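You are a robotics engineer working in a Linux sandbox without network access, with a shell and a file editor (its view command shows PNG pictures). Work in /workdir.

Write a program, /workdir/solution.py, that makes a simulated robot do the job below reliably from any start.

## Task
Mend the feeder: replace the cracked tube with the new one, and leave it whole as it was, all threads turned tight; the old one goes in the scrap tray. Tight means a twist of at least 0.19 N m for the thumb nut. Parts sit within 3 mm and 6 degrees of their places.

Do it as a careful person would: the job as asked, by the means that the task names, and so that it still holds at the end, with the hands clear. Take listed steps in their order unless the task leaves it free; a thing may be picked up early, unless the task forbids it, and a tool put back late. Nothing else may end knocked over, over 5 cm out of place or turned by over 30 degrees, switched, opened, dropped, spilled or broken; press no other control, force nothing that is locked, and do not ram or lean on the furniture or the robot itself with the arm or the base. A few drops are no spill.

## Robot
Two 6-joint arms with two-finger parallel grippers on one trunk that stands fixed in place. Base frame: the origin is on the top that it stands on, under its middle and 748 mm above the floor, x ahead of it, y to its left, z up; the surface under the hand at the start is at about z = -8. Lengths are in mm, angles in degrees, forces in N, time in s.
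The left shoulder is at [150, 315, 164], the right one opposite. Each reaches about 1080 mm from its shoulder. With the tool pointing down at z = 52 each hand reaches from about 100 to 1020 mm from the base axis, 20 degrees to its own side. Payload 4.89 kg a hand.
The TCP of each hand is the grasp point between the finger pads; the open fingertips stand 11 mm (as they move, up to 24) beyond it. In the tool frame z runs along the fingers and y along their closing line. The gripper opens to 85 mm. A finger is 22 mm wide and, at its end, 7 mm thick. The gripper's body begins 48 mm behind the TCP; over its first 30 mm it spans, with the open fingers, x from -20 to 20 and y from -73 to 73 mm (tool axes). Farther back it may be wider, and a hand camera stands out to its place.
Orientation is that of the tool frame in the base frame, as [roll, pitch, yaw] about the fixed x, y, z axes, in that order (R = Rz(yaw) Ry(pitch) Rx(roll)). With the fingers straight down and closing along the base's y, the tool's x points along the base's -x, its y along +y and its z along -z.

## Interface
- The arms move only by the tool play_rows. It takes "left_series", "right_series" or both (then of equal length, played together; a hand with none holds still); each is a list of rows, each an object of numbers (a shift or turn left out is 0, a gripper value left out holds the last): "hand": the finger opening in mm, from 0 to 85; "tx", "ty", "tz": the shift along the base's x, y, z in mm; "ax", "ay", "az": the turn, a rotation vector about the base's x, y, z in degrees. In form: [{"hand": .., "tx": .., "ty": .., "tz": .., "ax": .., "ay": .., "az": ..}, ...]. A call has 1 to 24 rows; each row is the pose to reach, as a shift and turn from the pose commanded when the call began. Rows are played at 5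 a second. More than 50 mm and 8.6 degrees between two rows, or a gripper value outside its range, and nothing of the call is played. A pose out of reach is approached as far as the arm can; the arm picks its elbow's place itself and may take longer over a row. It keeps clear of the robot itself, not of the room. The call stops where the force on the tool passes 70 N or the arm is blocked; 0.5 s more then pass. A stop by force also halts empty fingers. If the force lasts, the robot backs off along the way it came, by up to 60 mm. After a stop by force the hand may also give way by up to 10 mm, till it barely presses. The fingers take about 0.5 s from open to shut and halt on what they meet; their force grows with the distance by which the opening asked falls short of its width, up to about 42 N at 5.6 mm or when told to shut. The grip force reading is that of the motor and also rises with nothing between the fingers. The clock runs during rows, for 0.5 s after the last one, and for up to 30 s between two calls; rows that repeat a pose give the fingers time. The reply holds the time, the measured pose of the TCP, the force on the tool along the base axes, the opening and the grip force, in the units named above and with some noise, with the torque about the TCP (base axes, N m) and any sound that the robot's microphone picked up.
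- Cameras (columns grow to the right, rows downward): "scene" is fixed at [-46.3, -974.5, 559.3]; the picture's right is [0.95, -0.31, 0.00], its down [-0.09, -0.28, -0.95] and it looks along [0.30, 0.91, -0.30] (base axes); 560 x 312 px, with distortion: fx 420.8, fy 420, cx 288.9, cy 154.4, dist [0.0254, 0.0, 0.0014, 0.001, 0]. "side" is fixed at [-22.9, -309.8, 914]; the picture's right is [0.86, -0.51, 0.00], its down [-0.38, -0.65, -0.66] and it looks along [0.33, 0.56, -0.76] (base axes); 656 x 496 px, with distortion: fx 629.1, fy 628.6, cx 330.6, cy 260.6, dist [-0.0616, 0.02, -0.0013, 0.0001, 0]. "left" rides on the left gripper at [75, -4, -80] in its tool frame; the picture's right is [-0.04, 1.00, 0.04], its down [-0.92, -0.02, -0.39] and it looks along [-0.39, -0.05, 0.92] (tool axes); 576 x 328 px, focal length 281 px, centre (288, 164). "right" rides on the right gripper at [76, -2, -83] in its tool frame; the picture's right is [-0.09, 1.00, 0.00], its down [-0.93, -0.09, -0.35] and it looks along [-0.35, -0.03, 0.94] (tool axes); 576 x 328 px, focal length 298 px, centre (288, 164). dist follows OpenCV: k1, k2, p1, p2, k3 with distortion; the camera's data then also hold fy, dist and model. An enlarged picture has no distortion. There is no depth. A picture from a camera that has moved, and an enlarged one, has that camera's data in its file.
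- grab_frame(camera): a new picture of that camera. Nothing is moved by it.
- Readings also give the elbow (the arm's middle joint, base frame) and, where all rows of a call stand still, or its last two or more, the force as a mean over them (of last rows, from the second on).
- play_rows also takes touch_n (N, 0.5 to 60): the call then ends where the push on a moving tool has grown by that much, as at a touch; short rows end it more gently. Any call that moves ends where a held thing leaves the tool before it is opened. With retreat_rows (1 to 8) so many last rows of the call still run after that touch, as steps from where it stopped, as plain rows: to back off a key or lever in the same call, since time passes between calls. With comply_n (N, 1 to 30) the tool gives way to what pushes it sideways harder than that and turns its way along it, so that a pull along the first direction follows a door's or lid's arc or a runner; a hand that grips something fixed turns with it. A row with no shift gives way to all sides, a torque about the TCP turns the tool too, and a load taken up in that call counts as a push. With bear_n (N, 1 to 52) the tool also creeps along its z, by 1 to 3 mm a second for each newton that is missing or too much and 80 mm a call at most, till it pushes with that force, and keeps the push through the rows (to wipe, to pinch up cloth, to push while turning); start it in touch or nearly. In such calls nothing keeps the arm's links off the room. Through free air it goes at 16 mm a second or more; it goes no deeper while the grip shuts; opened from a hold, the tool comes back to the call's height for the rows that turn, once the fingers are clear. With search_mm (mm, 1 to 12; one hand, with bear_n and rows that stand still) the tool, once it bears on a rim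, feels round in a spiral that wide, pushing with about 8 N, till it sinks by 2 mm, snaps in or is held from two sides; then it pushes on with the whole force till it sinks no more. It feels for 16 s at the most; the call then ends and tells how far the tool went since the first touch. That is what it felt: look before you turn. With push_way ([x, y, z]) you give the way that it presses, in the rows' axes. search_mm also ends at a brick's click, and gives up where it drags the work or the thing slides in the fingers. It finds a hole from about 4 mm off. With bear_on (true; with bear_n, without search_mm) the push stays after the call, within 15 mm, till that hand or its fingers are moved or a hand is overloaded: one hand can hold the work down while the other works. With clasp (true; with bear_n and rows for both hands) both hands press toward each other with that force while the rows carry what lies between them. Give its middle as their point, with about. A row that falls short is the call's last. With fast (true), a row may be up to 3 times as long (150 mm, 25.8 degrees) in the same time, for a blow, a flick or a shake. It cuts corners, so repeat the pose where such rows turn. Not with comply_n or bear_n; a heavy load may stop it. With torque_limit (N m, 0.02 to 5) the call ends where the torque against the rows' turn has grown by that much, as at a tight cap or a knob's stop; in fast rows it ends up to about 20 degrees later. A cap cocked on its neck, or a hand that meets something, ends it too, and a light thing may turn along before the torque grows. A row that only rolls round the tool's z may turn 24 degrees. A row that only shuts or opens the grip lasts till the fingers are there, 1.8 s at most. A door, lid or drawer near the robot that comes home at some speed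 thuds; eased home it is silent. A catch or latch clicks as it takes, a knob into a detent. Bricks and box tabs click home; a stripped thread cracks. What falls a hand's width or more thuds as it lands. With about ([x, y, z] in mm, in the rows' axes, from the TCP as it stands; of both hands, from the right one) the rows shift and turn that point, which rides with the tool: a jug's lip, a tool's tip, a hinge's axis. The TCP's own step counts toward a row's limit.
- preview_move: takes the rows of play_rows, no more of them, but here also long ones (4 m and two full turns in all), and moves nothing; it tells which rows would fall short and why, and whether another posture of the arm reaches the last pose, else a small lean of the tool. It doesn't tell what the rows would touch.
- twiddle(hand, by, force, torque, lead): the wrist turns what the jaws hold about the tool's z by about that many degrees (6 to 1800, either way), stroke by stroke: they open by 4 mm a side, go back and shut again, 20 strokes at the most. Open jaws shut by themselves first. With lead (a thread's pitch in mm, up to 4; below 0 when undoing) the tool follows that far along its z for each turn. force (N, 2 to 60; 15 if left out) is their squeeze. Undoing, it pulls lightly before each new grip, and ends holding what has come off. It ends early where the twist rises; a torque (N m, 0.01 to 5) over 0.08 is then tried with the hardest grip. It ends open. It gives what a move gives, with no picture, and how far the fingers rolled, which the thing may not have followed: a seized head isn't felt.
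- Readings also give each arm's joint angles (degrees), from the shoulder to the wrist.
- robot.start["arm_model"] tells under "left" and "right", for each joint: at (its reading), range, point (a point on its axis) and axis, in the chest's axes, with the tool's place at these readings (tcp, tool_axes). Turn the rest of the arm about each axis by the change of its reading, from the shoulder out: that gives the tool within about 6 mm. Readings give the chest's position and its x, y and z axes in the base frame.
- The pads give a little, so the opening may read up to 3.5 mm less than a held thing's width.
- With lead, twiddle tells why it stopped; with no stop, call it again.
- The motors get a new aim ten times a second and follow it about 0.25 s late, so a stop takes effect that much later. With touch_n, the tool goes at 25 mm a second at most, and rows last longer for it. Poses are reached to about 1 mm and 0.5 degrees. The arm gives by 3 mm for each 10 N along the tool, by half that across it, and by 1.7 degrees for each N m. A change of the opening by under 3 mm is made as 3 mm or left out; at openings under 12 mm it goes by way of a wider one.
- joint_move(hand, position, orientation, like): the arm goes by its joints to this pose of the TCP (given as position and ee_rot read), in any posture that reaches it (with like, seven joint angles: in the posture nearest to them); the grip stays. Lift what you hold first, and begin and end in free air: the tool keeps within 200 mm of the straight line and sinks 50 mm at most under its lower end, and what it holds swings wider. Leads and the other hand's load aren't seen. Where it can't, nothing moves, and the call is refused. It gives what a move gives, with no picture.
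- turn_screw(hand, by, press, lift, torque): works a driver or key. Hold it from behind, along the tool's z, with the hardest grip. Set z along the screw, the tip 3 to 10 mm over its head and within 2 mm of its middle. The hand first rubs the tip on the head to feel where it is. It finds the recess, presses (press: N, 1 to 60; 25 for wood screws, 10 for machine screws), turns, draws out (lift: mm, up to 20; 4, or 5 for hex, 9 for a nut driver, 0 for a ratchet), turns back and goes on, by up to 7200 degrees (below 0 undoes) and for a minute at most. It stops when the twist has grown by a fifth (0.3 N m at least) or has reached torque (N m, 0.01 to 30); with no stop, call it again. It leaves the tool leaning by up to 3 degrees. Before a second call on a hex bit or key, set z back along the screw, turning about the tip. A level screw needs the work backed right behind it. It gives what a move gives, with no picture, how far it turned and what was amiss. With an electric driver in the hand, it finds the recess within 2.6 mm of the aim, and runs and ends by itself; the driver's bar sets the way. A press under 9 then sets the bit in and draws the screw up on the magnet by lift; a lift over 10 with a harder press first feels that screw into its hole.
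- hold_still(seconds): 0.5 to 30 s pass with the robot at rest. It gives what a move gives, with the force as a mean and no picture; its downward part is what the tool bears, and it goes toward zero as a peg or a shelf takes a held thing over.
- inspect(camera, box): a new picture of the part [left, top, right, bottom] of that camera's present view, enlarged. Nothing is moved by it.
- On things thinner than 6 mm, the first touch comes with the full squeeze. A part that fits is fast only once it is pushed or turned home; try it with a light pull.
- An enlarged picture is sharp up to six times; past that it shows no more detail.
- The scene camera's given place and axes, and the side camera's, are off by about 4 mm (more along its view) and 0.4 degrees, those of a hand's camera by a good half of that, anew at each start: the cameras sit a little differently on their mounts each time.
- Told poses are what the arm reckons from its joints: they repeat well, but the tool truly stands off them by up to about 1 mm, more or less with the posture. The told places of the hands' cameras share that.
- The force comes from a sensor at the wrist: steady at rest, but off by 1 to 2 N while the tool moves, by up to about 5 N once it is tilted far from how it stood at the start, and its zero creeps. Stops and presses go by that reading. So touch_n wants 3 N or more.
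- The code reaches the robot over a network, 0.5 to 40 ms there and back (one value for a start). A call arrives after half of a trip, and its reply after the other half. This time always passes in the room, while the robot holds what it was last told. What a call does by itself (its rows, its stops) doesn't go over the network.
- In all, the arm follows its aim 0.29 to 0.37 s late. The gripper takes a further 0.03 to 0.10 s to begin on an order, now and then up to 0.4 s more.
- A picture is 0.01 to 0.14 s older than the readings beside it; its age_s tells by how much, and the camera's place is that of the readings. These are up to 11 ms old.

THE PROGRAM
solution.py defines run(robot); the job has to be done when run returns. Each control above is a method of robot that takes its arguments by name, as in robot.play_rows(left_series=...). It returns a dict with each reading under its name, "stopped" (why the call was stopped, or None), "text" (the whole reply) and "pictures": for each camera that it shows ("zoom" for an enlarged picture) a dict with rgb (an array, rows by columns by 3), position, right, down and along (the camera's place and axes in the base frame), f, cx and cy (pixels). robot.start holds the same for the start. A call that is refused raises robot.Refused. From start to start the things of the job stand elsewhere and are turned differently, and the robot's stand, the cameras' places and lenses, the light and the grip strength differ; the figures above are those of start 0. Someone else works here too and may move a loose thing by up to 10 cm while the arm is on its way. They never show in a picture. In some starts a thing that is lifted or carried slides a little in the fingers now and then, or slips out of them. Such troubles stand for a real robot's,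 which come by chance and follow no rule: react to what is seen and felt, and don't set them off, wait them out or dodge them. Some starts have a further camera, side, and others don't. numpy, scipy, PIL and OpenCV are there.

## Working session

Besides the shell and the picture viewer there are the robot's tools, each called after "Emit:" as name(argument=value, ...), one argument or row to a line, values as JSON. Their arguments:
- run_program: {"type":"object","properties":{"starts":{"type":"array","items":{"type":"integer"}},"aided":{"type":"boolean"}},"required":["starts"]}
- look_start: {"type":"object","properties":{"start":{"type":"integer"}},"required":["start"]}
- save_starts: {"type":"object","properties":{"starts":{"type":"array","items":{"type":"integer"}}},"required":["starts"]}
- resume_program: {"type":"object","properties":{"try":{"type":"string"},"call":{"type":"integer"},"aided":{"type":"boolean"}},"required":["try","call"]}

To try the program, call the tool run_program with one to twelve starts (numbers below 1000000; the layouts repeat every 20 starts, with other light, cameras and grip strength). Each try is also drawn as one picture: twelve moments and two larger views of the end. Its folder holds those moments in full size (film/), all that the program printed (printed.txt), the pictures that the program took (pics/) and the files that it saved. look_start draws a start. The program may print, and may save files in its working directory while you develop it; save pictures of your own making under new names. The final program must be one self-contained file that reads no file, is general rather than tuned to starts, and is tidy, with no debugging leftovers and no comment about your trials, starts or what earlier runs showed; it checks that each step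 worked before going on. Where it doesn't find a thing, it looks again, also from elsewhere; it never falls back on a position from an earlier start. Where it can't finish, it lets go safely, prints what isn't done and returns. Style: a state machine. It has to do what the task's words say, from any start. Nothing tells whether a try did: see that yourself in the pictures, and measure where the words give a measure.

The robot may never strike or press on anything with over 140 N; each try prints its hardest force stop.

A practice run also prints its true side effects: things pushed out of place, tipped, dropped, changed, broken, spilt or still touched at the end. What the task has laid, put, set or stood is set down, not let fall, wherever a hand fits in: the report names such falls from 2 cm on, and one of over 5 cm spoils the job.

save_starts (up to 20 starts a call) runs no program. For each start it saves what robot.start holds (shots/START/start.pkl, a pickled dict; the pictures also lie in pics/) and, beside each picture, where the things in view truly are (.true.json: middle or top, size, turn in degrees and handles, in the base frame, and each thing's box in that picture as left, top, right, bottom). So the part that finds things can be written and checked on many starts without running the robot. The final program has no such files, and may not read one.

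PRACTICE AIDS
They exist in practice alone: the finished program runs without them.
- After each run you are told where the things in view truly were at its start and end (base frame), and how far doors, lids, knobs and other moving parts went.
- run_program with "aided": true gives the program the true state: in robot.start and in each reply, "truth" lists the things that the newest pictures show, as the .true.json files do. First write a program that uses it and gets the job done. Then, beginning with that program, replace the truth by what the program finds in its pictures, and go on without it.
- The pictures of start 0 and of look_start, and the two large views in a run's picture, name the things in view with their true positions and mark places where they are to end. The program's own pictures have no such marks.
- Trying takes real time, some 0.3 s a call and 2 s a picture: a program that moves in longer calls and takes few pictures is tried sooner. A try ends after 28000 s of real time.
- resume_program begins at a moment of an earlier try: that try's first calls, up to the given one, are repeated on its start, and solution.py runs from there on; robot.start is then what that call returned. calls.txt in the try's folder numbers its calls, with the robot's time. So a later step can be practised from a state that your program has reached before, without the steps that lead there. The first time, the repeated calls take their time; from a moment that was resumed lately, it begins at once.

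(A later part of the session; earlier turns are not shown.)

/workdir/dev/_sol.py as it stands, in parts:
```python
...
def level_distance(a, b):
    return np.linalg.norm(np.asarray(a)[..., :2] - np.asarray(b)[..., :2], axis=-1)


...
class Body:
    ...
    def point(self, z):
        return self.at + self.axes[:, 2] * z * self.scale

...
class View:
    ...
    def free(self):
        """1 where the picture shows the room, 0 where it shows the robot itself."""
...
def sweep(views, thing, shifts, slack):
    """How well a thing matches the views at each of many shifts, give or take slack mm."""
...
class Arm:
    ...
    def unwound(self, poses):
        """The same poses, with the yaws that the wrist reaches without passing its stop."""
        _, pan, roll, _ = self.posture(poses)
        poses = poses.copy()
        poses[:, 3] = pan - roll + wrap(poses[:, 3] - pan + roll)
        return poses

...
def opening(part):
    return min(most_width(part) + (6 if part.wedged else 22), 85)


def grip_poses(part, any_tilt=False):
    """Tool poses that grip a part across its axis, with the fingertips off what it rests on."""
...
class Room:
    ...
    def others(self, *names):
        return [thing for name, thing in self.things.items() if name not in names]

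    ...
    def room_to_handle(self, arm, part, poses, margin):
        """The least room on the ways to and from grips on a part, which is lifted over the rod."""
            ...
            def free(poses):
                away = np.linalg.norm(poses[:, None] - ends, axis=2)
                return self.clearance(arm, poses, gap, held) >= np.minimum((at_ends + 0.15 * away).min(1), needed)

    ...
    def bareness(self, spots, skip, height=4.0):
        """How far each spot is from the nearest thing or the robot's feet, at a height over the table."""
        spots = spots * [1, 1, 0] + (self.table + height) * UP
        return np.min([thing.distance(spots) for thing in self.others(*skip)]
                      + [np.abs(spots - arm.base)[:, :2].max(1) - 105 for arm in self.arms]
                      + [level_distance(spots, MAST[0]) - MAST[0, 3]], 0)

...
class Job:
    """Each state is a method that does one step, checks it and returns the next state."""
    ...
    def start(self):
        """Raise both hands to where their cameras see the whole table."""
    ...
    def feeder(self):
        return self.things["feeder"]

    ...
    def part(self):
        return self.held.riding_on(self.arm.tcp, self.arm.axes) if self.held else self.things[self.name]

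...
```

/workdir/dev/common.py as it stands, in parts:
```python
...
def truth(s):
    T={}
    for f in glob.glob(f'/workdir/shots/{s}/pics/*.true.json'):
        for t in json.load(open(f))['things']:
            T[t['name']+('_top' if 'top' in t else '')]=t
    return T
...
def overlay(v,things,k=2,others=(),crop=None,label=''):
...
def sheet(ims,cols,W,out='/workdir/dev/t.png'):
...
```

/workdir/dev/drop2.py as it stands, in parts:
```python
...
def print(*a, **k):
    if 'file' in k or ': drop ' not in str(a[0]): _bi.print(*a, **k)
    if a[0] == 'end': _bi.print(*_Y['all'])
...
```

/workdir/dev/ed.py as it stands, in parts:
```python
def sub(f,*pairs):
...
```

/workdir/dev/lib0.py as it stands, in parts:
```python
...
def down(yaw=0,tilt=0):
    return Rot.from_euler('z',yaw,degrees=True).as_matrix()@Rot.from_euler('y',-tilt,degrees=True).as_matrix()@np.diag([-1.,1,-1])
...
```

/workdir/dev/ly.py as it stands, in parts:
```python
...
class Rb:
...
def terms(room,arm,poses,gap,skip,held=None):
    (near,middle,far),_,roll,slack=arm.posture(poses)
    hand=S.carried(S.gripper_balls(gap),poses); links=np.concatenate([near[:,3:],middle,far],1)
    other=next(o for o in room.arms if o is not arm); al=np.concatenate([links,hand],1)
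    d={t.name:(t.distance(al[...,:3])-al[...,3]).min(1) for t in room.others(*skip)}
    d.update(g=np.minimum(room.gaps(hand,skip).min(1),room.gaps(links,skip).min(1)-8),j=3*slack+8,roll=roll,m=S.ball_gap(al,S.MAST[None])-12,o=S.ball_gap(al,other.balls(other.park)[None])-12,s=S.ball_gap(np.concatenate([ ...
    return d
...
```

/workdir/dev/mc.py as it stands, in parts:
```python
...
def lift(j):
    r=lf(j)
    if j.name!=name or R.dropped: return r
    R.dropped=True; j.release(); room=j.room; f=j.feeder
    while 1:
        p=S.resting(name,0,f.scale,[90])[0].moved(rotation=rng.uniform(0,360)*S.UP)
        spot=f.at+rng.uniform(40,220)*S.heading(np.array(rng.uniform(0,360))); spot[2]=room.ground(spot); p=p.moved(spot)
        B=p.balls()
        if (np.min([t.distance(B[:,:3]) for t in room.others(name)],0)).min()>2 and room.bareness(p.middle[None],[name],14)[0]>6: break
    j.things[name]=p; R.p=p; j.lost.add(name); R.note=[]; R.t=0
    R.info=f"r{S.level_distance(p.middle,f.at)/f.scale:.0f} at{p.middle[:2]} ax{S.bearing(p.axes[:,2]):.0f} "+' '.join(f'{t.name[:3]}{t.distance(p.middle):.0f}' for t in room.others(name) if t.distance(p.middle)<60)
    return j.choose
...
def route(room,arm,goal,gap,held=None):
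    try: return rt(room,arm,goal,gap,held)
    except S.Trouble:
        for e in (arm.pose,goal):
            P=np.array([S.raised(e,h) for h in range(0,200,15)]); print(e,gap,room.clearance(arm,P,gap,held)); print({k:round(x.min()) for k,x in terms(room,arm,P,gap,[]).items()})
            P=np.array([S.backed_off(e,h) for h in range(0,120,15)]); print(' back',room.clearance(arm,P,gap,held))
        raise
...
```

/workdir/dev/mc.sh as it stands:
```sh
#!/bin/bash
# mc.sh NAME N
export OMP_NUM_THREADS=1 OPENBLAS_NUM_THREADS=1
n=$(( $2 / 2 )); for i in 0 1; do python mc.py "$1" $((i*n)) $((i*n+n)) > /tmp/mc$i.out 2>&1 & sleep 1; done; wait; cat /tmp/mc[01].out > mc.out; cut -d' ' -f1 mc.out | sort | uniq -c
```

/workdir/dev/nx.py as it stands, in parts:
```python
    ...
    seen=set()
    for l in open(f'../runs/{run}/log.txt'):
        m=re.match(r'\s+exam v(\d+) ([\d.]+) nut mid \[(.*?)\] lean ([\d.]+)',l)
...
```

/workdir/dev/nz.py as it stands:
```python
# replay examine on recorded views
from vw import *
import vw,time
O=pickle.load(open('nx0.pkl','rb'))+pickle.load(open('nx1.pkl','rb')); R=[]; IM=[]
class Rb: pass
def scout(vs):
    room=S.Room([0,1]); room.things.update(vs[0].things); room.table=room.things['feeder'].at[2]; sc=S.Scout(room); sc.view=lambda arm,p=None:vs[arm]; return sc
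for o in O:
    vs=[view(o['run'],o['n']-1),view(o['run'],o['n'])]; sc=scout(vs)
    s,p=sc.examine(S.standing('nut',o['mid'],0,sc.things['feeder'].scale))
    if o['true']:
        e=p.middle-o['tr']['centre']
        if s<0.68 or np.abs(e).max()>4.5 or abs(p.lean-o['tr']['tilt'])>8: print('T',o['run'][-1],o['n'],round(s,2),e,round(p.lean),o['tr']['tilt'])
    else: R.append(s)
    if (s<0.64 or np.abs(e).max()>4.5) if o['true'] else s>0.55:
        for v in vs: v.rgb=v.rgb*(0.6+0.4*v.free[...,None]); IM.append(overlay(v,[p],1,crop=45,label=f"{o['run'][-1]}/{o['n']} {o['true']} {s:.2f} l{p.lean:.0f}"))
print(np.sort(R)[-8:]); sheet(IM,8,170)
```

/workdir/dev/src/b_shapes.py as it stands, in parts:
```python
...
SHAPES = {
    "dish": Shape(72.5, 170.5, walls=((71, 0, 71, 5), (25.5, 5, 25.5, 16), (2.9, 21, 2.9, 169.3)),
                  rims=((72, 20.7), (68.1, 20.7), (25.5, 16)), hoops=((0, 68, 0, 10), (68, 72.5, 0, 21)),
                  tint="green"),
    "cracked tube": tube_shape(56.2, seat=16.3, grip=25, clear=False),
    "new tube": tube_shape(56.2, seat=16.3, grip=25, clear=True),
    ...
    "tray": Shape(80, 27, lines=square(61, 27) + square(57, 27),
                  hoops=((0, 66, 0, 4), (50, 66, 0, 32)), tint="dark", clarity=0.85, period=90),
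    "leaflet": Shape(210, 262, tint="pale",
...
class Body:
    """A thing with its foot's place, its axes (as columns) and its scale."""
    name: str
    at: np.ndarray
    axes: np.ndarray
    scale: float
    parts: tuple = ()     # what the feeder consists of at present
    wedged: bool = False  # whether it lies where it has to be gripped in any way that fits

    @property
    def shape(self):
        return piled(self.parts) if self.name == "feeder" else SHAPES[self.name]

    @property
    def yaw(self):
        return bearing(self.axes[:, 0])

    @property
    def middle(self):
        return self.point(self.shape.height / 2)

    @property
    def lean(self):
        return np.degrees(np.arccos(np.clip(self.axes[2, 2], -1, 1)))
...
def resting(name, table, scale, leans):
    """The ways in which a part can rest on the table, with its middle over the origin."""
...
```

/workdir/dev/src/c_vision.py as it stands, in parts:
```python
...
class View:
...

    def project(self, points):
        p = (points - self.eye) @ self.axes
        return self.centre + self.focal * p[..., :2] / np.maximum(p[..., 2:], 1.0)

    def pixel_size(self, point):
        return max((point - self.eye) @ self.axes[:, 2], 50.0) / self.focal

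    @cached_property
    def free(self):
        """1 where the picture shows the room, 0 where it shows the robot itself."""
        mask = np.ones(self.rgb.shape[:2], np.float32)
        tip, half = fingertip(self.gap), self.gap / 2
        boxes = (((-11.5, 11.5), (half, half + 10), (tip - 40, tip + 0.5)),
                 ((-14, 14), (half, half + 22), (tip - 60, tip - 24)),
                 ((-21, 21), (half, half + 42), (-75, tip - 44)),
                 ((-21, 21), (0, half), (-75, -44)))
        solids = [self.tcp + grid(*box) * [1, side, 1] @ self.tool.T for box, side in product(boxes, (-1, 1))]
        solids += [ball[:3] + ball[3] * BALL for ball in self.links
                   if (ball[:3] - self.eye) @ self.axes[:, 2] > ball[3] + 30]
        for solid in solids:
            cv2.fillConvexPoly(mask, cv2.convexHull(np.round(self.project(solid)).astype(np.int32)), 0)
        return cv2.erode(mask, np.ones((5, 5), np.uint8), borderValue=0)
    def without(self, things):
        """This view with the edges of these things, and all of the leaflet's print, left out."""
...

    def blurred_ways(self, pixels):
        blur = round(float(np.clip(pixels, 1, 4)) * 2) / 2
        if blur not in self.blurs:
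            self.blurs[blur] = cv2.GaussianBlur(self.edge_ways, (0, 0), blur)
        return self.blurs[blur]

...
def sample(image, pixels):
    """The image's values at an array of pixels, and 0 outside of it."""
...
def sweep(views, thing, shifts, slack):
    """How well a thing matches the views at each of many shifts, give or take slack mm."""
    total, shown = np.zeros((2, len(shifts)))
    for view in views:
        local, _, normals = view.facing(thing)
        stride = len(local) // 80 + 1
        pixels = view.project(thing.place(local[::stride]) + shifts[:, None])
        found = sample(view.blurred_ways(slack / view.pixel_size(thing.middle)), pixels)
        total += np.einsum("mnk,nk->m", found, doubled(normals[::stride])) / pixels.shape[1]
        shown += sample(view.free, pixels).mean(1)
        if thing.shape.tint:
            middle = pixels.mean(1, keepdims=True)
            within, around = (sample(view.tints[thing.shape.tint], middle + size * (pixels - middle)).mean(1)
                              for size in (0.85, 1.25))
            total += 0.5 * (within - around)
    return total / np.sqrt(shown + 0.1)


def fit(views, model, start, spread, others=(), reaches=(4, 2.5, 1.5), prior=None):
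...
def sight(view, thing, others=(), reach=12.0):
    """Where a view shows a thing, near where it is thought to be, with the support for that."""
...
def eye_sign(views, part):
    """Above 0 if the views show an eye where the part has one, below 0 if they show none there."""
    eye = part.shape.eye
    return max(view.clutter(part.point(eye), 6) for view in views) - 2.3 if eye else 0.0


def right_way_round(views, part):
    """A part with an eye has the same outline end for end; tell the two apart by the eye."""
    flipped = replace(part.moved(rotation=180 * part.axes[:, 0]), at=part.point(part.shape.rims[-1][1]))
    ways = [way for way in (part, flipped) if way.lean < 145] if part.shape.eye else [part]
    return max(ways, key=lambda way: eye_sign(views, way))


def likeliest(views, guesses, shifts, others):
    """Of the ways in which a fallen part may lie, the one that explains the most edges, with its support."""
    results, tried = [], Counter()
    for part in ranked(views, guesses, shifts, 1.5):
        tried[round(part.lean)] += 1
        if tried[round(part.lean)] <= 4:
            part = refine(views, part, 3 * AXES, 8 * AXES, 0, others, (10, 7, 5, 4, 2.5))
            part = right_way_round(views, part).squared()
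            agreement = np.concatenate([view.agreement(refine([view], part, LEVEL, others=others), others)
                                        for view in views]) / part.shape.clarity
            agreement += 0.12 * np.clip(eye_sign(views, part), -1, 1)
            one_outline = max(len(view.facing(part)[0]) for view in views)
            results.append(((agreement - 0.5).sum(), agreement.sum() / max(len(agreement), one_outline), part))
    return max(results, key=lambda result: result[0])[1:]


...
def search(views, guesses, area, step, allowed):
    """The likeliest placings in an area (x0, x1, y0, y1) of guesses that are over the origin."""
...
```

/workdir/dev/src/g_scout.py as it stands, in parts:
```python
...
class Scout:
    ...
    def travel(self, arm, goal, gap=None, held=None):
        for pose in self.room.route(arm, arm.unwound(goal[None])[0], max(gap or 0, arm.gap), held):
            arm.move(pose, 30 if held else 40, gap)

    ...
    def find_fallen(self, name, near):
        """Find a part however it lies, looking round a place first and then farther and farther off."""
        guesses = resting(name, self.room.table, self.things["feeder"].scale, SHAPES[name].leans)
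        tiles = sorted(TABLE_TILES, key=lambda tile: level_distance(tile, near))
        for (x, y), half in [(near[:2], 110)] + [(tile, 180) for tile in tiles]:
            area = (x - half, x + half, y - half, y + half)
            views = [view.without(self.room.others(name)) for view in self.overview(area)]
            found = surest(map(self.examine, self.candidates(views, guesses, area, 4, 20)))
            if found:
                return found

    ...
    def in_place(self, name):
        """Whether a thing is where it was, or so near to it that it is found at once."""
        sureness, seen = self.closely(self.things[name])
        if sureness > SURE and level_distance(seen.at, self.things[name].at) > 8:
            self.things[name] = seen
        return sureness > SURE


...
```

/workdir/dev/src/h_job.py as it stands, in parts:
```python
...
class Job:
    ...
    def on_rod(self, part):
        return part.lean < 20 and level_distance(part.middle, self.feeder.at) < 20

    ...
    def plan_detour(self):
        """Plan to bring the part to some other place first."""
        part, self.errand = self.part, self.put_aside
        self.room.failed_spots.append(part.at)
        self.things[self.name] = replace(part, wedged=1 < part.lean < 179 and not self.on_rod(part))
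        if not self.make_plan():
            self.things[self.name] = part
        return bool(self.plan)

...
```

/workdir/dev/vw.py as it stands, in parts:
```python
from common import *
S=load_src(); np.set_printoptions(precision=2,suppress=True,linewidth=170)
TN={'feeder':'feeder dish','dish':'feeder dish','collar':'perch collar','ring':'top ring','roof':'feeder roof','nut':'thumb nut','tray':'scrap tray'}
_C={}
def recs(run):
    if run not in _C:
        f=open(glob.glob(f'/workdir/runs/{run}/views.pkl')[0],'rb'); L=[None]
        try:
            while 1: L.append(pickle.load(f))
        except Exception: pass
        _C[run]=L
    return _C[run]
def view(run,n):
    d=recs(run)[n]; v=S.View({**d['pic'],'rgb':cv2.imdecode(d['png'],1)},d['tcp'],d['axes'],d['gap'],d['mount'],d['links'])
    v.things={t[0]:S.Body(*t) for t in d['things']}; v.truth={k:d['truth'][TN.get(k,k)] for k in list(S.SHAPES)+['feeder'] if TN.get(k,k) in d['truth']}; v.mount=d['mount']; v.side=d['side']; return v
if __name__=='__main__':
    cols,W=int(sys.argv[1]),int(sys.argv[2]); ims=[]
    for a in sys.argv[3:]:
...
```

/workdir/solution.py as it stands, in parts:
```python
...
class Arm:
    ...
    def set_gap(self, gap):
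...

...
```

View /workdir/dev/t.png

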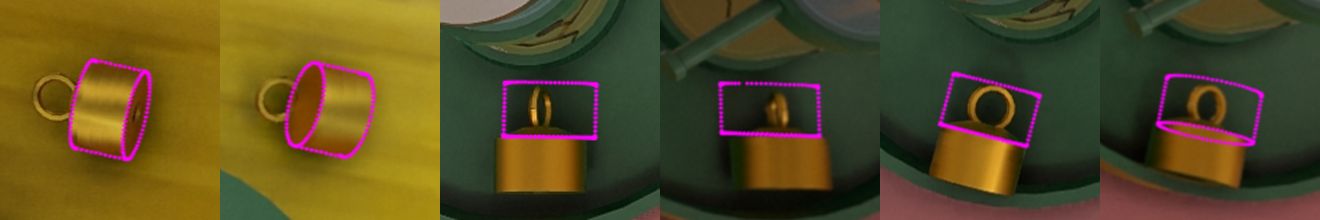

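```bash
cd /workdir/dev; cat > /tmp/e.py <<'E'
import sys; sys.path.insert(0,'/workdir/dev')
from ed import sub
sub('src/c_vision.py',('''    ways = [way for way in (part, flipped)''','''

def likeliest'''),'''    return max((part, flipped), key=lambda way: (way.stable, eye_sign(views, way))) if part.shape.eye else part
''','if tried[round(part.lean)] <= 4:','if part.stable or tried[round(part.lean)] <= 4:')
sub('src/b_shapes.py','''    @property
    def bottom(self):''','''    @property
    def stable(self):
        """Whether it could rest about like this on a level top."""
        return min(abs(self.lean - lean) for lean in self.shape.leans) < 20

    @property
    def bottom(self):''')
E
python /tmp/e.py; time python nz.py; cat > nc.py <<'E'
# replay candidate search on recorded overview pairs
from vw import *
import vw,os,time
for run in sorted(os.listdir('../runs')):
    if run[:3]!=sys.argv[1]: continue
    L=recs(run); seen=set(); out=[]
    for n in range(5,len(L)-1):
        if (L[n]['side'],L[n+1]['side'])!=('right','left') or L[n]['tcp'][2]<560: continue
        vs=[view(run,n),view(run,n+1)]; tr=next((v.truth['nut'] for v in vs if 'nut' in v.truth),None)
        if not tr or tr['centre'][2]>40 or 'nut' not in vs[0].things: continue
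        c=np.array(tr['centre'],float); ps=[v.pixel_size(c) for v in vs]; key=(tuple(c),round(ps[0],1),round(vs[0].eye[1]/30))
        if min(ps)<0.65 or abs(ps[0]/ps[1]-1)>.45 or key in seen or not all(S.sample(v.rgb,v.project(c)[None]).any() for v in vs): continue
        seen.add(key); R=type('R',(),{})(); R.start=start(0); j=S.Job(R); j.things.update(vs[0].things); j.room.table=j.feeder.at[2]
        v=vs[0]; d=v.axes@np.r_[(np.array(v.rgb.shape[1::-1])/2-v.centre)/v.focal,1]; m=v.eye+d*(0-v.eye[2])/d[2]; h=min(180,ps[0]*160)
        if np.abs(c-m)[:2].max()>h: continue
        vs=[v.without(j.room.others('nut')) for v in vs]
        C=S.search(vs,S.resting('nut',j.room.table,j.feeder.scale,S.SHAPES['nut'].leans),(m[0]-h,m[0]+h,m[1]-h,m[1]+h),4,lambda s:j.room.bareness(s,['nut'],20)>6)
        k=next((i for i,t in enumerate(C) if S.level_distance(t.middle,c)<20),99); out.append(f'{k}'+(f'(v{n},{ps[0]:.1f})' if k>2 else ''))
    print(run,*out,flush=True); vw._C.clear()
E
time python nc.py 024
```

```text
T 6 153 0.97 [-0.29 -1.97  3.19] 16 0
T 1 108 0.92 [ 0.24 -0.84  1.29] 8 0
T 1 132 0.58 [ 0.03 -1.05  0.67] 93 90
[0.4  0.42 0.42 0.43 0.44 0.51 0.51 0.53]
024_start0 0 0 0
024_start1 2 0 0 0 0 2 0 0 4(v125,0.7) 9(v135,1.1)
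024_start2 0 0 0 0 0 0 0 0 0
024_start3 0 2 0 0 0 0 1 1 3(v129,0.7)
024_start4 3(v20,0.7) 2 3(v40,1.0) 4(v90,0.7) 4(v100,1.1) 3(v110,0.9)
024_start5 0 0 0 0 0
024_start6 0 0 0 0 0 1 0 0 0 0 0 0 0
024_start7 99(v15,0.8) 99(v19,0.7) 99(v29,1.1) 99(v39,1.0) 9(v89,0.7) 99(v99,1.1) 99(v152,0.8) 99(v168,1.1) 99(v178,1.0) 99(v214,0.7)
real	2m44.035s
user	2m42.975s
sys	0m0.356s

real	1m28.204s
user	1m28.115s
sys	0m0.159s
```

```bash
cd /workdir/dev; cat > /tmp/d.py <<'E'
import sys; sys.path.insert(0,'/workdir/dev')
from vw import *
IM=[]
for run,n in (('024_start7',89),('024_start4',20),('024_start1',125)):
    vs=[view(run,n),view(run,n+1)]; R=type('R',(),{})(); R.start=start(0); j=S.Job(R); j.things.update(vs[0].things); j.room.table=j.feeder.at[2]
    m=j.things['nut'].middle; h=110; vs=[v.without(j.room.others('nut')) for v in vs]
    C=S.search(vs,S.resting('nut',j.room.table,j.feeder.scale,S.SHAPES['nut'].leans),(m[0]-h,m[0]+h,m[1]-h,m[1]+h),4,lambda s:j.room.bareness(s,['nut'],20)>6)[:5]
    print([round(S.sweep(vs,c,np.zeros((1,3)),2)[0],2) for c in C])
    for v in vs:
        v.edge_ways; v.rgb=v.rgb*(0.6+0.4*v.free[...,None]); IM.append(overlay(v,C,2,label=run))
sheet(IM,3,500)
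E
python /tmp/d.py
```

```text
[np.float64(0.39), np.float64(0.33), np.float64(0.27), np.float64(0.26), np.float64(0.19)]
[np.float64(0.4), np.float64(0.35), np.float64(0.29), np.float64(0.22), np.float64(0.18)]
[np.float64(0.34), np.float64(0.26), np.float64(0.25), np.float64(0.22), np.float64(0.2)]
```

View /workdir/dev/t.png

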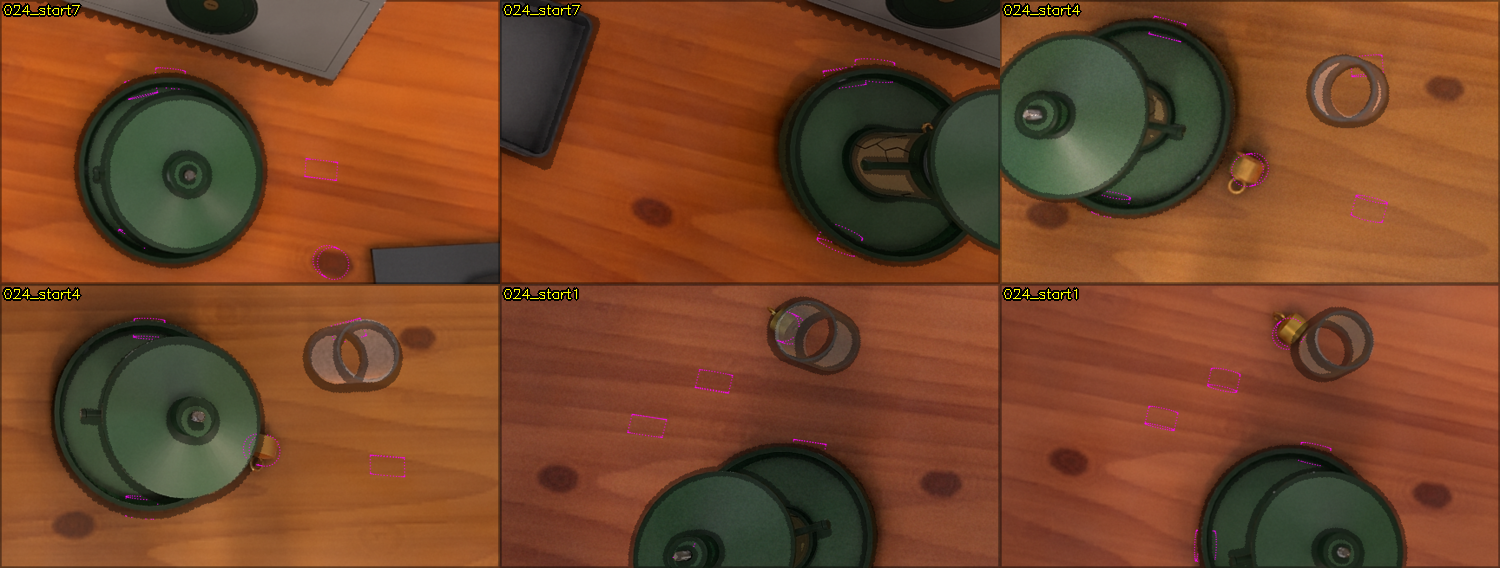

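```bash
cd /workdir/dev; cat > /tmp/e.py <<'E'
import sys; sys.path.insert(0,'/workdir/dev')
from ed import sub
sub('src/c_vision.py','''    def blurred_ways(self, pixels):''','''    def without_stripes(self):
        """This view with the wood's grain and other edges that all run one way toned down."""
        self.edge_ways -= cv2.GaussianBlur(self.edge_ways, (0, 0), 5) * self.free[..., None]
        return self

    def blurred_ways(self, pixels):''')
sub('src/g_scout.py','[view.without(self.room.others(name)) for view','[view.without(self.room.others(name)).without_stripes() for view')
sub('nc.py',"v.without(j.room.others('nut'))","v.without(j.room.others('nut')).without_stripes()")
E
python /tmp/e.py; python nc.py 024
```

```text
024_start0 0 0 0
024_start1 2 0 0 0 0 2 0 0 1 3(v135,1.1)
024_start2 0 0 0 0 0 0 0 0 0
024_start3 1 3(v33,0.8) 0 2 0 2 0 0 1
024_start4 2 2 1 5(v90,0.7) 4(v100,1.1) 4(v110,0.9)
024_start5 0 0 1 0 0
024_start6 0 0 0 0 0 0 0 1 0 0 1 4(v185,0.7) 0
024_start7 99(v15,0.8) 99(v19,0.7) 99(v29,1.1) 99(v39,1.0) 9(v89,0.7) 99(v99,1.1) 99(v152,0.8) 99(v168,1.1) 99(v178,1.0) 99(v214,0.7)
```

```bash
cd /workdir/dev; cat > /tmp/e.py <<'E'
import sys; sys.path.insert(0,'/workdir/dev')
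from ed import sub
sub('src/c_vision.py',('''    def without_stripes''','''    def blurred_ways'''),'''    @cached_property
    def curls(self):
        """From 0 to 1, how strongly edges of all directions meet round each pixel."""
        tensor = cv2.GaussianBlur(self.tensor * self.free[..., None], (0, 0), 3)
        return np.clip((tensor[..., 2] - np.linalg.norm(tensor[..., :2], axis=2)) / 4, 0, 1)

''','''            total += 0.5 * (within - around)
''','''            total += 0.5 * (within - around)
        if thing.shape.eye:
            total += 0.25 * sample(view.curls, view.project(thing.point(thing.shape.eye) + shifts))
''')
sub('src/g_scout.py','.without_stripes()','')
sub('nc.py',".without_stripes()","")
E
python /tmp/e.py; python nc.py 024
```

```text
024_start0 0 0 0
024_start1 0 0 0 0 0 0 0 0 0 2
024_start2 0 0 0 0 0 0 0 0 0
024_start3 0 0 0 0 0 0 0 0 2
024_start4 0 0 0 2 0 1
024_start5 0 0 0 0 0
024_start6 0 0 0 0 0 0 0 0 0 0 0 0 0
024_start7 99(v15,0.8) 99(v19,0.7) 99(v29,1.1) 99(v39,1.0) 99(v89,0.7) 99(v99,1.1) 99(v152,0.8) 99(v168,1.1) 99(v178,1.0) 99(v214,0.7)
```

```bash
cd /workdir/dev; cat > /tmp/e.py <<'E'
import sys; sys.path.insert(0,'/workdir/dev')
from ed import sub
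sub('src/c_vision.py','''        if thing.shape.eye:
            total''','''        if thing.shape.eye and view.pixel_size(thing.middle) > 0.6:  # from afar, an eye is a mere curl
            total''')
E
python /tmp/e.py; cat > /tmp/d.py <<'E'
import sys,re,os; sys.path.insert(0,'/workdir/dev')
from ly import *
import vw
np.set_printoptions(precision=2,linewidth=250); A=[]
for run in sorted(os.listdir('../runs')):
    if run[:3] not in ('023','024'): continue
    for l in open(f'../runs/{run}/log.txt'):
        m=re.match(r'\s+sight v(\d+) ([\d.]+) nut',l)
        if not m or recs(run)[int(m[1])]['tcp'][2]>400: continue
        v=view(run,int(m[1])); s,p=S.sight(v,v.things['nut'],[t for k,t in v.things.items() if k!='nut'])
        ok='nut' in v.truth and S.level_distance(p.middle,v.truth['nut']['centre'])<12 or run[:3]=='023'
        A.append((ok,p.lean>1,s,S.eye_sign([v],p)))
    vw._C.clear()
A=np.array(A)
for ok,ly in ((1,0),(1,1),(0,1)):
    B=A[(A[:,0]==ok)&(A[:,1]==ly)]; B=B[np.argsort(B[:,2])]; print(ok,ly,len(B),'min eye',B[:,3].min()); print(B[:14,2:].T)
R=Rb(); R.start=start(2); j=S.Job(R); v=view('024_start2',183); j.things.update(v.things); j.room.table=j.feeder.at[2]
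for t in j.things.values(): print(t.name,t.middle,round(t.yaw),round(t.lean),round(t.scale,2))
part=S.replace(j.things['nut'],wedged=True)
for arm in j.arms:
    P=arm.unwound(S.grip_poses(part)); c=j.room.room_to_handle(arm,part,P,-100); i=c.argmax(); print(arm.side,P[i],c[i],(c>0).sum(),{k:round(x[0]) for k,x in terms(j.room,arm,P[i:i+1],S.opening(part),['nut']).items()})
E
python /tmp/d.py
```

```text
1 0 53 min eye -0.19211530685424805
[[ 0.54  0.58  0.86  0.86  0.87  0.88  0.88  0.88  0.89  0.89  0.9   0.9   0.9   0.9 ]
 [ 1.1   0.76  1.45  4.46  3.62  2.37 -0.19  0.66  2.48  6.73  4.7   2.61  2.02  1.82]]
1 1 26 min eye -0.7976658344268799
[[ 0.5   0.58  0.65  0.66  0.74  0.76  0.76  0.78  0.78  0.79  0.79  0.8   0.8   0.81]
 [ 0.98  0.53  0.15 -0.8   1.81  2.95  1.63  2.15 -0.43 -0.36  1.45 -0.03 -0.15  3.4 ]]
0 1 26 min eye -1.878527283668518
[[ 0.08  0.1   0.11  0.12  0.12  0.12  0.14  0.15  0.22  0.25  0.25  0.26  0.26  0.27]
 [-1.77 -1.72 -1.74 -1.82 -1.7  -1.8  -1.76 -1.79 -0.29 -1.76 -1.58  0.76  0.19  1.26]]
feeder [189.37  71.2   84.03] -66 0 1.01
leaflet [404.   -72.09 130.97] 5 0 1.01
tray [232.99 314.67  13.39] 5 0 1.11
nut [291.9  245.94  10.43] -117 90 1.01
cracked tube [233.32 314.73  30.6 ] -66 0 1.01
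right [296.23 248.44  24.23  30.     0.  ] -6.248842905123602 0 {'feeder': 63, 'leaflet': 88, 'tray': -2, 'cracked tube': 12, 'g': -2, 'j': 202, 'roll': 30, 'm': 95, 'o': 148, 's': 262}
left [296.23 248.44  24.23  30.     0.  ] -6.248842905123602 0 {'feeder': 63, 'leaflet': 88, 'tray': -2, 'cracked tube': 12, 'g': -2, 'j': 27, 'roll': -39, 'm': 139, 'o': 371, 's': 42}
```

```bash
cd /workdir/dev; cat > /tmp/e.py <<'E'
import sys; sys.path.insert(0,'/workdir/dev')
from ed import sub
sub('src/b_shapes.py','(50, 66, 0, 32))','(50, 63, 0, 32))','(0, 66, 0, 4)','(0, 63, 0, 4)')
sub('src/g_scout.py','level_distance(seen.at, self.things[name].at) > 8:','level_distance(seen.at, self.things[name].at) > 3:')
sub('src/h_job.py','wedged=1 < part.lean < 179 and not self.on_rod(part)','wedged=1 < part.lean < 179 and not self.on_rod(part)')
E
python /tmp/e.py; sed -n '/def choose/,/def calibrate/p;/def plan_detour/,/def goals/p' src/h_job.py; sed -i 's/\[name\],14)/[name],20)/; s/S.resting(name,0,f.scale,\[90\])/S.resting(name,0,f.scale,[127 if name=="nut" and s%4==0 else 90])/' mc.py; time ./mc.sh nut 100; grep -v ^ok mc.out | grep -E "^FAIL|Error" | cut -c1-200; awk '$2%4==0' mc.out | sed 's/.*cpu//' | grep -o '\[.*' | tr -d 'lr' | tr '\n' ';'
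```

```text
    def choose(self):
        """Decide which part goes where next, and plan how."""
        if self.lost:
            return self.review
        self.attach()
        for self.name, self.errand in self.errands():
            if not self.errand:
                return None if self.reviewed else self.review
            if self.name in self.feeder.parts:
                self.detach()
            if self.make_plan() or self.plan_detour():
                return self.calibrate if not self.arm.calibrated else self.aim if self.errand == self.mount else self.pick
        raise Trouble(f"neither arm has room to move the {self.name}")

    def calibrate(self):
    def plan_detour(self):
        """Plan to bring the part to some other place first."""
        part, self.errand = self.part, self.put_aside
        self.room.failed_spots.append(part.at)
        self.things[self.name] = replace(part, wedged=1 < part.lean < 179 and not self.on_rod(part))
        if not self.make_plan():
            self.things[self.name] = part
        return bool(self.plan)

    def goals(self):
      6 
      5 FAIL
      4 [
      1 [171.
      1 [305.
     95 ok
      6 {'F':
FAIL 10 r188 at[297. 416.] ax-15 tra11 -16 t-15 (-15.3 st1 any ball16) | -18 t-15 (-12.0 st1 any ball16) sim 131 cpu 17 l l l l r cal5 r choose: neither arm has room t
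FAIL 27 r92 at[ 319. -198.] ax-18 fee19 lea13 -15 t15 (-15.3 st3 feed ball17) | -7 t15 (-6.7 st0 feed ball18) sim 140 cpu 17 r r r l cal5 l l choose: neither arm has room t
FAIL 38 r150 at[105.  24.] ax-0   sim 9 cpu 3 l pick: no free way was found fo
FAIL 43 r43 at[ 373. -168.] ax-74 fee12  sim 41 cpu 7 r r put_aside: no free way was fou
FAIL 72 r94 at[217. -57.] ax168 fee22  sim 72 cpu 8 r [127] r [52] r pick: no free way was found fo
[49]  [0];[37];[34];[52]  [0];[127]  [64]  [0];[127]  [52]  [37];[52]  [7];[52]  [0];[37];[97]  ca5  [64]  [0];[ 30.  -7. -52. -52. -52. -52. -52. -52.];[-8. -9. -5.  4. 16. 25. 38. 41.];[82]  [52]  [22];[ 3.  1. -3. -6. 11. 28. 45. 44.];[37. 36. 42. 50. 57. 67. 77. 77.];[49]  [0];[67]  [7];[37];[52]  [4];[127]  [37];[127]  [37];[127]  [52]  [37];[ 42.  14. -52. -52. -52. -52. -52. -52.];[ -8. -10.  -5.   7.  15.  24.  39.  55.];[127]  [52]  pick: no fee way was found fo;[67]  [0];[127]  [22];[52]  [22];[127]  [67]  [0];[94]  [34];[37];
real	5m55.297s
user	11m16.783s
sys	0m14.224s
```

```bash
cd /workdir/dev; cat > /tmp/e.py <<'E'
import sys; sys.path.insert(0,'/workdir/dev')
from ed import sub
sub('src/g_scout.py','''        for pose in self.room.route(arm, arm.unwound(goal[None])[0], max(gap or 0, arm.gap), held):
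''','''        if gap and gap < arm.gap - 3:
            arm.set_gap(gap)
        for pose in self.room.route(arm, arm.unwound(goal[None])[0], gap or arm.gap, held):
''')
E
python /tmp/e.py; python mc.py nut 0 0 38 72; ./build.sh dev; cat drop2.py >> ../solution.py; echo "SEED=0; WHAT='nut'; DROPS=5; FINISH=False; RADII=(45,130); HEIGHTS=(80,220)" >> ../solution.py
```

```text
ok 38 r150 at[105.  24.] ax-0   sim 39 cpu 4 l [0]
ok 72 r94 at[217. -57.] ax168 fee22  sim 99 cpu 8 r [127] r [52] r [37]
1906 solution.py
```

Emit:
run_program(
  starts=[0,1,2,3,4,5,6,7],
  aided=true,
)

```text
start 0: the program ran to its end; ended at 237 s after 156 calls; force stops 0; side effects: none; picture: runs/025_start0/film.png
truly, at the start (base frame, mm): feeder dish middle [209.0, 158.0, 77.0], turned -110.0 degrees; new tube middle [308.0, -21.0, 20.0], turned 160.0 degrees; perch collar middle [209.0, 158.0, 69.0], turned -110.0 degrees; short tube middle [209.0, 158.0, 93.0], turned -110.0 degrees; feeder roof middle [209.0, 158.0, 132.0], turned -110.0 degrees; thumb nut middle [209.0, 158.0, 166.0], turned -110.0 degrees; cracked tube middle [209.0, 158.0, 36.0], turned -110.0 degrees; scrap tray top [228.0, 362.0, -4.0], turned -82.0 degrees; bird seed carton middle [477.0, 613.0, 80.0], turned -46.0 degrees; leaflet middle [489.0, 49.0, 122.0], turned -77.0 degrees; scrap tray middle [228.0, 362.0, 6.0], turned -82.0 degrees
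truly, at the end (base frame, mm): feeder dish middle [209.0, 158.0, 77.0], turned -110.0 degrees; new tube middle [308.0, -21.0, 20.0], turned 160.0 degrees; perch collar middle [209.0, 158.0, 69.0], turned -110.0 degrees; short tube middle [209.0, 158.0, 93.0], turned -110.0 degrees; feeder roof middle [209.0, 158.0, 132.0], turned -110.0 degrees; thumb nut middle [139.0, 338.0, 1.0], turned 33.0 degrees; cracked tube middle [209.0, 158.0, 36.0], turned -110.0 degrees; scrap tray top [235.0, 370.0, -4.0], turned -82.0 degrees
pick: the nut is not where it was
recover: the left arm fell short of its goal
recover: the left arm fell short of its goal
recover: the left arm fell short of its goal
recover: the left arm fell short of its goal
free_hand: the left arm fell short of its goal
Not done: the new tube is not mounted; the nut is not mounted; the cracked tube is not in the tray; the nut has not been tightened
end 237.3 156 40
D ok D

start 1: the program ran to its end; ended at 487 s after 313 calls; force stops 0; side effects: feeder nut was dropped, not set down; picture: runs/025_start1/film.png
truly, at the start (base frame, mm): feeder dish middle [215.0, 56.0, 77.0], turned -78.0 degrees; new tube middle [372.0, 28.0, 20.0], turned 136.0 degrees; perch collar middle [215.0, 56.0, 69.0], turned -78.0 degrees; short tube middle [215.0, 56.0, 93.0], turned -78.0 degrees; feeder roof middle [215.0, 56.0, 132.0], turned -78.0 degrees; thumb nut middle [215.0, 56.0, 166.0], turned -78.0 degrees; cracked tube middle [215.0, 56.0, 36.0], turned -78.0 degrees; scrap tray top [336.0, 388.0, -5.0], turned -113.0 degrees; leaflet middle [554.0, 138.0, 121.0], turned -94.0 degrees; bird seed carton middle [621.0, 558.0, 87.0], turned -30.0 degrees; scrap tray middle [336.0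, 388.0, 5.0], turned -113.0 degrees
truly, at the end (base frame, mm): feeder dish middle [215.0, 56.0, 77.0], turned -78.0 degrees; new tube middle [374.0, 28.0, 20.0], turned 135.0 degrees; perch collar middle [215.0, 56.0, 69.0], turned -76.0 degrees; short tube middle [215.0, 56.0, 93.0], turned -76.0 degrees; feeder roof middle [215.0, 56.0, 132.0], turned -75.0 degrees; thumb nut middle [339.0, 37.0, 6.0], turned -103.0 degrees; cracked tube middle [215.0, 56.0, 36.0], turned -77.0 degrees; scrap tray top [336.0, 388.0, -5.0], turned -113.0 degrees
pick: the nut is not where it was
pick: the nut is not where it was
pick: the nut is not where it was
pick: the nut is not where it was
Not done: the new tube is not mounted; the nut is not mounted; the cracked tube is not in the tray; the nut has not been tightened
end 487.3 313 103
D ok D ok D ok

start 2: the program ran to its end; ended at 647 s after 403 calls; force stops 0; side effects: feeder nut was dropped, not set down; picture: runs/025_start2/film.png
truly, at the start (base frame, mm): feeder dish middle [188.0, 71.0, 83.0], turned -66.0 degrees; new tube middle [95.0, -111.0, 26.0], turned -108.0 degrees; perch collar middle [188.0, 71.0, 75.0], turned -66.0 degrees; feeder roof middle [188.0, 71.0, 138.0], turned -66.0 degrees; thumb nut middle [188.0, 71.0, 172.0], turned -66.0 degrees; cracked tube middle [188.0, 71.0, 42.0], turned -66.0 degrees; scrap tray top [231.0, 313.0, 2.0], turned -85.0 degrees; leaflet middle [498.0, -67.0, 130.0], turned -85.0 degrees; bird seed carton middle [509.0, 544.0, 58.0], turned -33.0 degrees; scrap tray middle [231.0, 313.0, 12.0], turned -85.0 degrees
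truly, at the end (base frame, mm): feeder dish middle [188.0, 71.0, 83.0], turned -66.0 degrees; new tube middle [188.0, 71.0, 42.0], turned -114.0 degrees; perch collar middle [188.0, 71.0, 75.0], turned -67.0 degrees; feeder roof middle [188.0, 70.0, 138.0], turned -66.0 degrees; thumb nut middle [233.0, 242.0, 12.0], turned -75.0 degrees; cracked tube middle [236.0, 320.0, 30.0], turned -65.0 degrees; scrap tray top [234.0, 322.0, 2.0], turned -86.0 degrees
lift: the part slipped out of the fingers
choose: neither arm has room to move the nut
choose: neither arm has room to move the nut
choose: neither arm has room to move the nut
choose: neither arm has room to move the nut
Not done: the nut is not mounted; the nut has not been tightened
end 643.6 403 112
D ok D ok

start 3: the program ran to its end; ended at 826 s after 537 calls; force stops 0; side effects: feeder nut was dropped, not set down; picture: runs/025_start3/film.png
truly, at the start (base frame, mm): feeder dish middle [350.0, -131.0, 87.0], turned -58.0 degrees; new tube middle [390.0, -275.0, 28.0], turned 86.0 degrees; perch collar middle [350.0, -131.0, 79.0], turned -58.0 degrees; short tube middle [350.0, -131.0, 103.0], turned -58.0 degrees; feeder roof middle [350.0, -131.0, 143.0], turned -58.0 degrees; thumb nut middle [350.0, -131.0, 178.0], turned -58.0 degrees; cracked tube middle [350.0, -131.0, 46.0], turned -58.0 degrees; scrap tray top [347.0, 152.0, 4.0], turned -83.0 degrees; leaflet middle [600.0, -175.0, 139.0], turned -100.0 degrees; scrap tray middle [347.0, 152.0, 13.0], turned -83.0 degrees; bird seed carton middle [637.0, 333.0, 93.0], turned -109.0 degrees
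truly, at the end (base frame, mm): feeder dish middle [350.0, -131.0, 87.0], turned -57.0 degrees; new tube middle [390.0, -275.0, 28.0], turned 86.0 degrees; perch collar middle [260.0, -275.0, 10.0], turned -57.0 degrees; short tube middle [312.0, 0.0, 20.0], turned -58.0 degrees; top ring middle [411.0, -1.0, 7.0], turned -53.0 degrees; feeder roof middle [211.0, -50.0, 20.0], turned -57.0 degrees; thumb nut middle [334.0, -298.0, 14.0], turned 66.0 degrees; cracked tube middle [350.0, -131.0, 46.0], turned -58.0 degrees; scrap tray top [347.0, 152.0, 4.0], turned -83.0 degrees
end 823.9 537 187
D ok D ok D ok D ok D ok

start 4: the program ran to its end; ended at 488 s after 313 calls; force stops 0; side effects: feeder nut was dropped, not set down; picture: runs/025_start4/film.png
truly, at the start (base frame, mm): feeder dish middle [233.0, 80.0, 92.0], turned -97.0 degrees; new tube middle [269.0, -98.0, 29.0], turned -154.0 degrees; perch collar middle [233.0, 80.0, 83.0], turned -97.0 degrees; short tube middle [233.0, 80.0, 110.0], turned -97.0 degrees; feeder roof middle [233.0, 80.0, 152.0], turned -97.0 degrees; thumb nut middle [233.0, 80.0, 189.0], turned -97.0 degrees; cracked tube middle [233.0, 80.0, 48.0], turned -97.0 degrees; scrap tray top [362.0, 292.0, 3.0], turned -90.0 degrees; leaflet middle [522.0, -90.0, 131.0], turned -94.0 degrees; bird seed carton middle [697.0, 491.0, 86.0], turned -85.0 degrees
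truly, at the end (base frame, mm): feeder dish middle [235.0, 80.0, 92.0], turned -97.0 degrees; new tube middle [269.0, -98.0, 29.0], turned -154.0 degrees; perch collar middle [286.0, -226.0, 10.0], turned -142.0 degrees; short tube middle [136.0, 174.0, 20.0], turned -141.0 degrees; top ring middle [335.0, -25.0, 6.0], turned -96.0 degrees; feeder roof middle [160.0, -76.0, 20.0], turned -96.0 degrees; thumb nut middle [154.0, 36.0, 12.0], turned 48.0 degrees; cracked tube middle [363.0, 290.0, 33.0], turned -97.0 degrees; scrap tray top [363.0, 292.0, 3.0], turned -90.0 degrees
choose: neither arm has room to move the nut
choose: neither arm has room to move the nut
choose: neither arm has room to move the nut
choose: neither arm has room to move the nut
Not done: the new tube is not mounted; the collar is not mounted; the short tube is not mounted; the ring is not mounted; the roof is not mounted; the nut is not mounted; the nut has not been tightened
end 482.1 313 109
D ok D ok D

start 5: the program ran to its end; ended at 536 s after 373 calls; force stops 0; side effects: feeder nut was dropped, not set down; picture: runs/025_start5/film.png
truly, at the start (base frame, mm): feeder dish middle [303.0, -107.0, 86.0], turned -17.0 degrees; new tube middle [273.0, -274.0, 22.0], turned -50.0 degrees; perch collar middle [303.0, -107.0, 77.0], turned -17.0 degrees; short tube middle [303.0, -107.0, 103.0], turned -17.0 degrees; feeder roof middle [303.0, -107.0, 146.0], turned -17.0 degrees; thumb nut middle [303.0, -107.0, 183.0], turned -17.0 degrees; cracked tube middle [303.0, -107.0, 41.0], turned -17.0 degrees; scrap tray top [247.0, 201.0, -5.0], turned -65.0 degrees; leaflet middle [567.0, 29.0, 131.0], turned -80.0 degrees
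truly, at the end (base frame, mm): feeder dish middle [303.0, -107.0, 86.0], turned -17.0 degrees; new tube middle [273.0, -274.0, 22.0], turned -50.0 degrees; perch collar middle [303.0, -107.0, 77.0], turned -15.0 degrees; short tube middle [303.0, -107.0, 103.0], turned -15.0 degrees; feeder roof middle [304.0, -106.0, 146.0], turned -15.0 degrees; thumb nut middle [733.0, -383.0, 4.0], turned 154.0 degrees; cracked tube middle [303.0, -107.0, 41.0], turned -17.0 degrees; scrap tray top [247.0, 201.0, -5.0], turned -65.0 degrees
pick: the nut is not where it was
pick: the nut is not where it was
pick: the nut is not where it was
pick: the nut is not where it was
Not done: the new tube is not mounted; the nut is not mounted; the cracked tube is not in the tray; the nut has not been tightened
end 535.6 373 190
D ok D ok D

start 6: the program ran to its end; ended at 524 s after 340 calls; force stops 0; side effects: feeder nut was dropped, not set down; picture: runs/025_start6/film.png
truly, at the start (base frame, mm): feeder dish middle [305.0, 54.0, 96.0], turned -92.0 degrees; new tube middle [291.0, -103.0, 30.0], turned -154.0 degrees; perch collar middle [305.0, 54.0, 87.0], turned -92.0 degrees; short tube middle [305.0, 54.0, 114.0], turned -92.0 degrees; feeder roof middle [305.0, 54.0, 159.0], turned -92.0 degrees; thumb nut middle [305.0, 54.0, 198.0], turned -92.0 degrees; cracked tube middle [305.0, 54.0, 49.0], turned -92.0 degrees; scrap tray top [351.0, 295.0, 2.0], turned -104.0 degrees; bird seed carton middle [603.0, 427.0, 61.0], turned 105.0 degrees; leaflet middle [570.0, 53.0, 125.0], turned -80.0 degrees
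truly, at the end (base frame, mm): feeder dish middle [305.0, 54.0, 96.0], turned -92.0 degrees; new tube middle [291.0, -103.0, 30.0], turned -154.0 degrees; perch collar middle [305.0, 54.0, 87.0], turned -92.0 degrees; short tube middle [305.0, 54.0, 114.0], turned -92.0 degrees; feeder roof middle [305.0, 54.0, 159.0], turned -92.0 degrees; thumb nut middle [326.0, -69.0, 14.0], turned -144.0 degrees; cracked tube middle [305.0, 54.0, 49.0], turned -92.0 degrees; scrap tray top [351.0, 295.0, 2.0], turned -104.0 degrees
pick: the nut is not where it was
pick: the nut is not where it was
pick: the nut is not where it was
pick: the nut is not where it was
Not done: the new tube is not mounted; the nut is not mounted; the cracked tube is not in the tray; the nut has not been tightened
end 524.0 340 118
D ok D ok D ok D

start 7: the program ran to its end; ended at 1138 s after 800 calls; force stops 0; side effects: feeder nut was dropped, not set down; picture: runs/025_start7/film.png
truly, at the start (base frame, mm): feeder dish middle [232.0, -166.0, 81.0], turned -90.0 degrees; new tube middle [18.0, -237.0, 22.0], turned 74.0 degrees; perch collar middle [232.0, -166.0, 72.0], turned -90.0 degrees; short tube middle [232.0, -166.0, 97.0], turned -90.0 degrees; feeder roof middle [232.0, -166.0, 136.0], turned -90.0 degrees; thumb nut middle [232.0, -166.0, 170.0], turned -90.0 degrees; cracked tube middle [232.0, -166.0, 39.0], turned -90.0 degrees; scrap tray top [307.0, 130.0, -2.0], turned -112.0 degrees; leaflet middle [470.0, -133.0, 136.0], turned -110.0 degrees; bird seed carton middle [604.0, 234.0, 78.0], turned -48.0 degrees
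truly, at the end (base frame, mm): feeder dish middle [235.0, -165.0, 81.0], turned -89.0 degrees; new tube middle [235.0, -166.0, 39.0], turned 74.0 degrees; perch collar middle [235.0, -166.0, 72.0], turned -90.0 degrees; short tube middle [235.0, -166.0, 97.0], turned -60.0 degrees; feeder roof middle [236.0, -165.0, 136.0], turned -89.0 degrees; thumb nut middle [316.0, -211.0, 8.0], turned 23.0 degrees; cracked tube middle [305.0, 131.0, 26.0], turned -88.0 degrees; scrap tray top [307.0, 130.0, -2.0], turned -112.0 degrees
pick: the nut is not where it was
put_aside: the part slipped out of the fingers
choose: neither arm has room to move the nut
choose: neither arm has room to move the nut
choose: neither arm has room to move the nut
choose: neither arm has room to move the nut
Not done: the nut is not mounted; the nut has not been tightened
end 1135.7 800 385
D ok D ok D ok D ok
```

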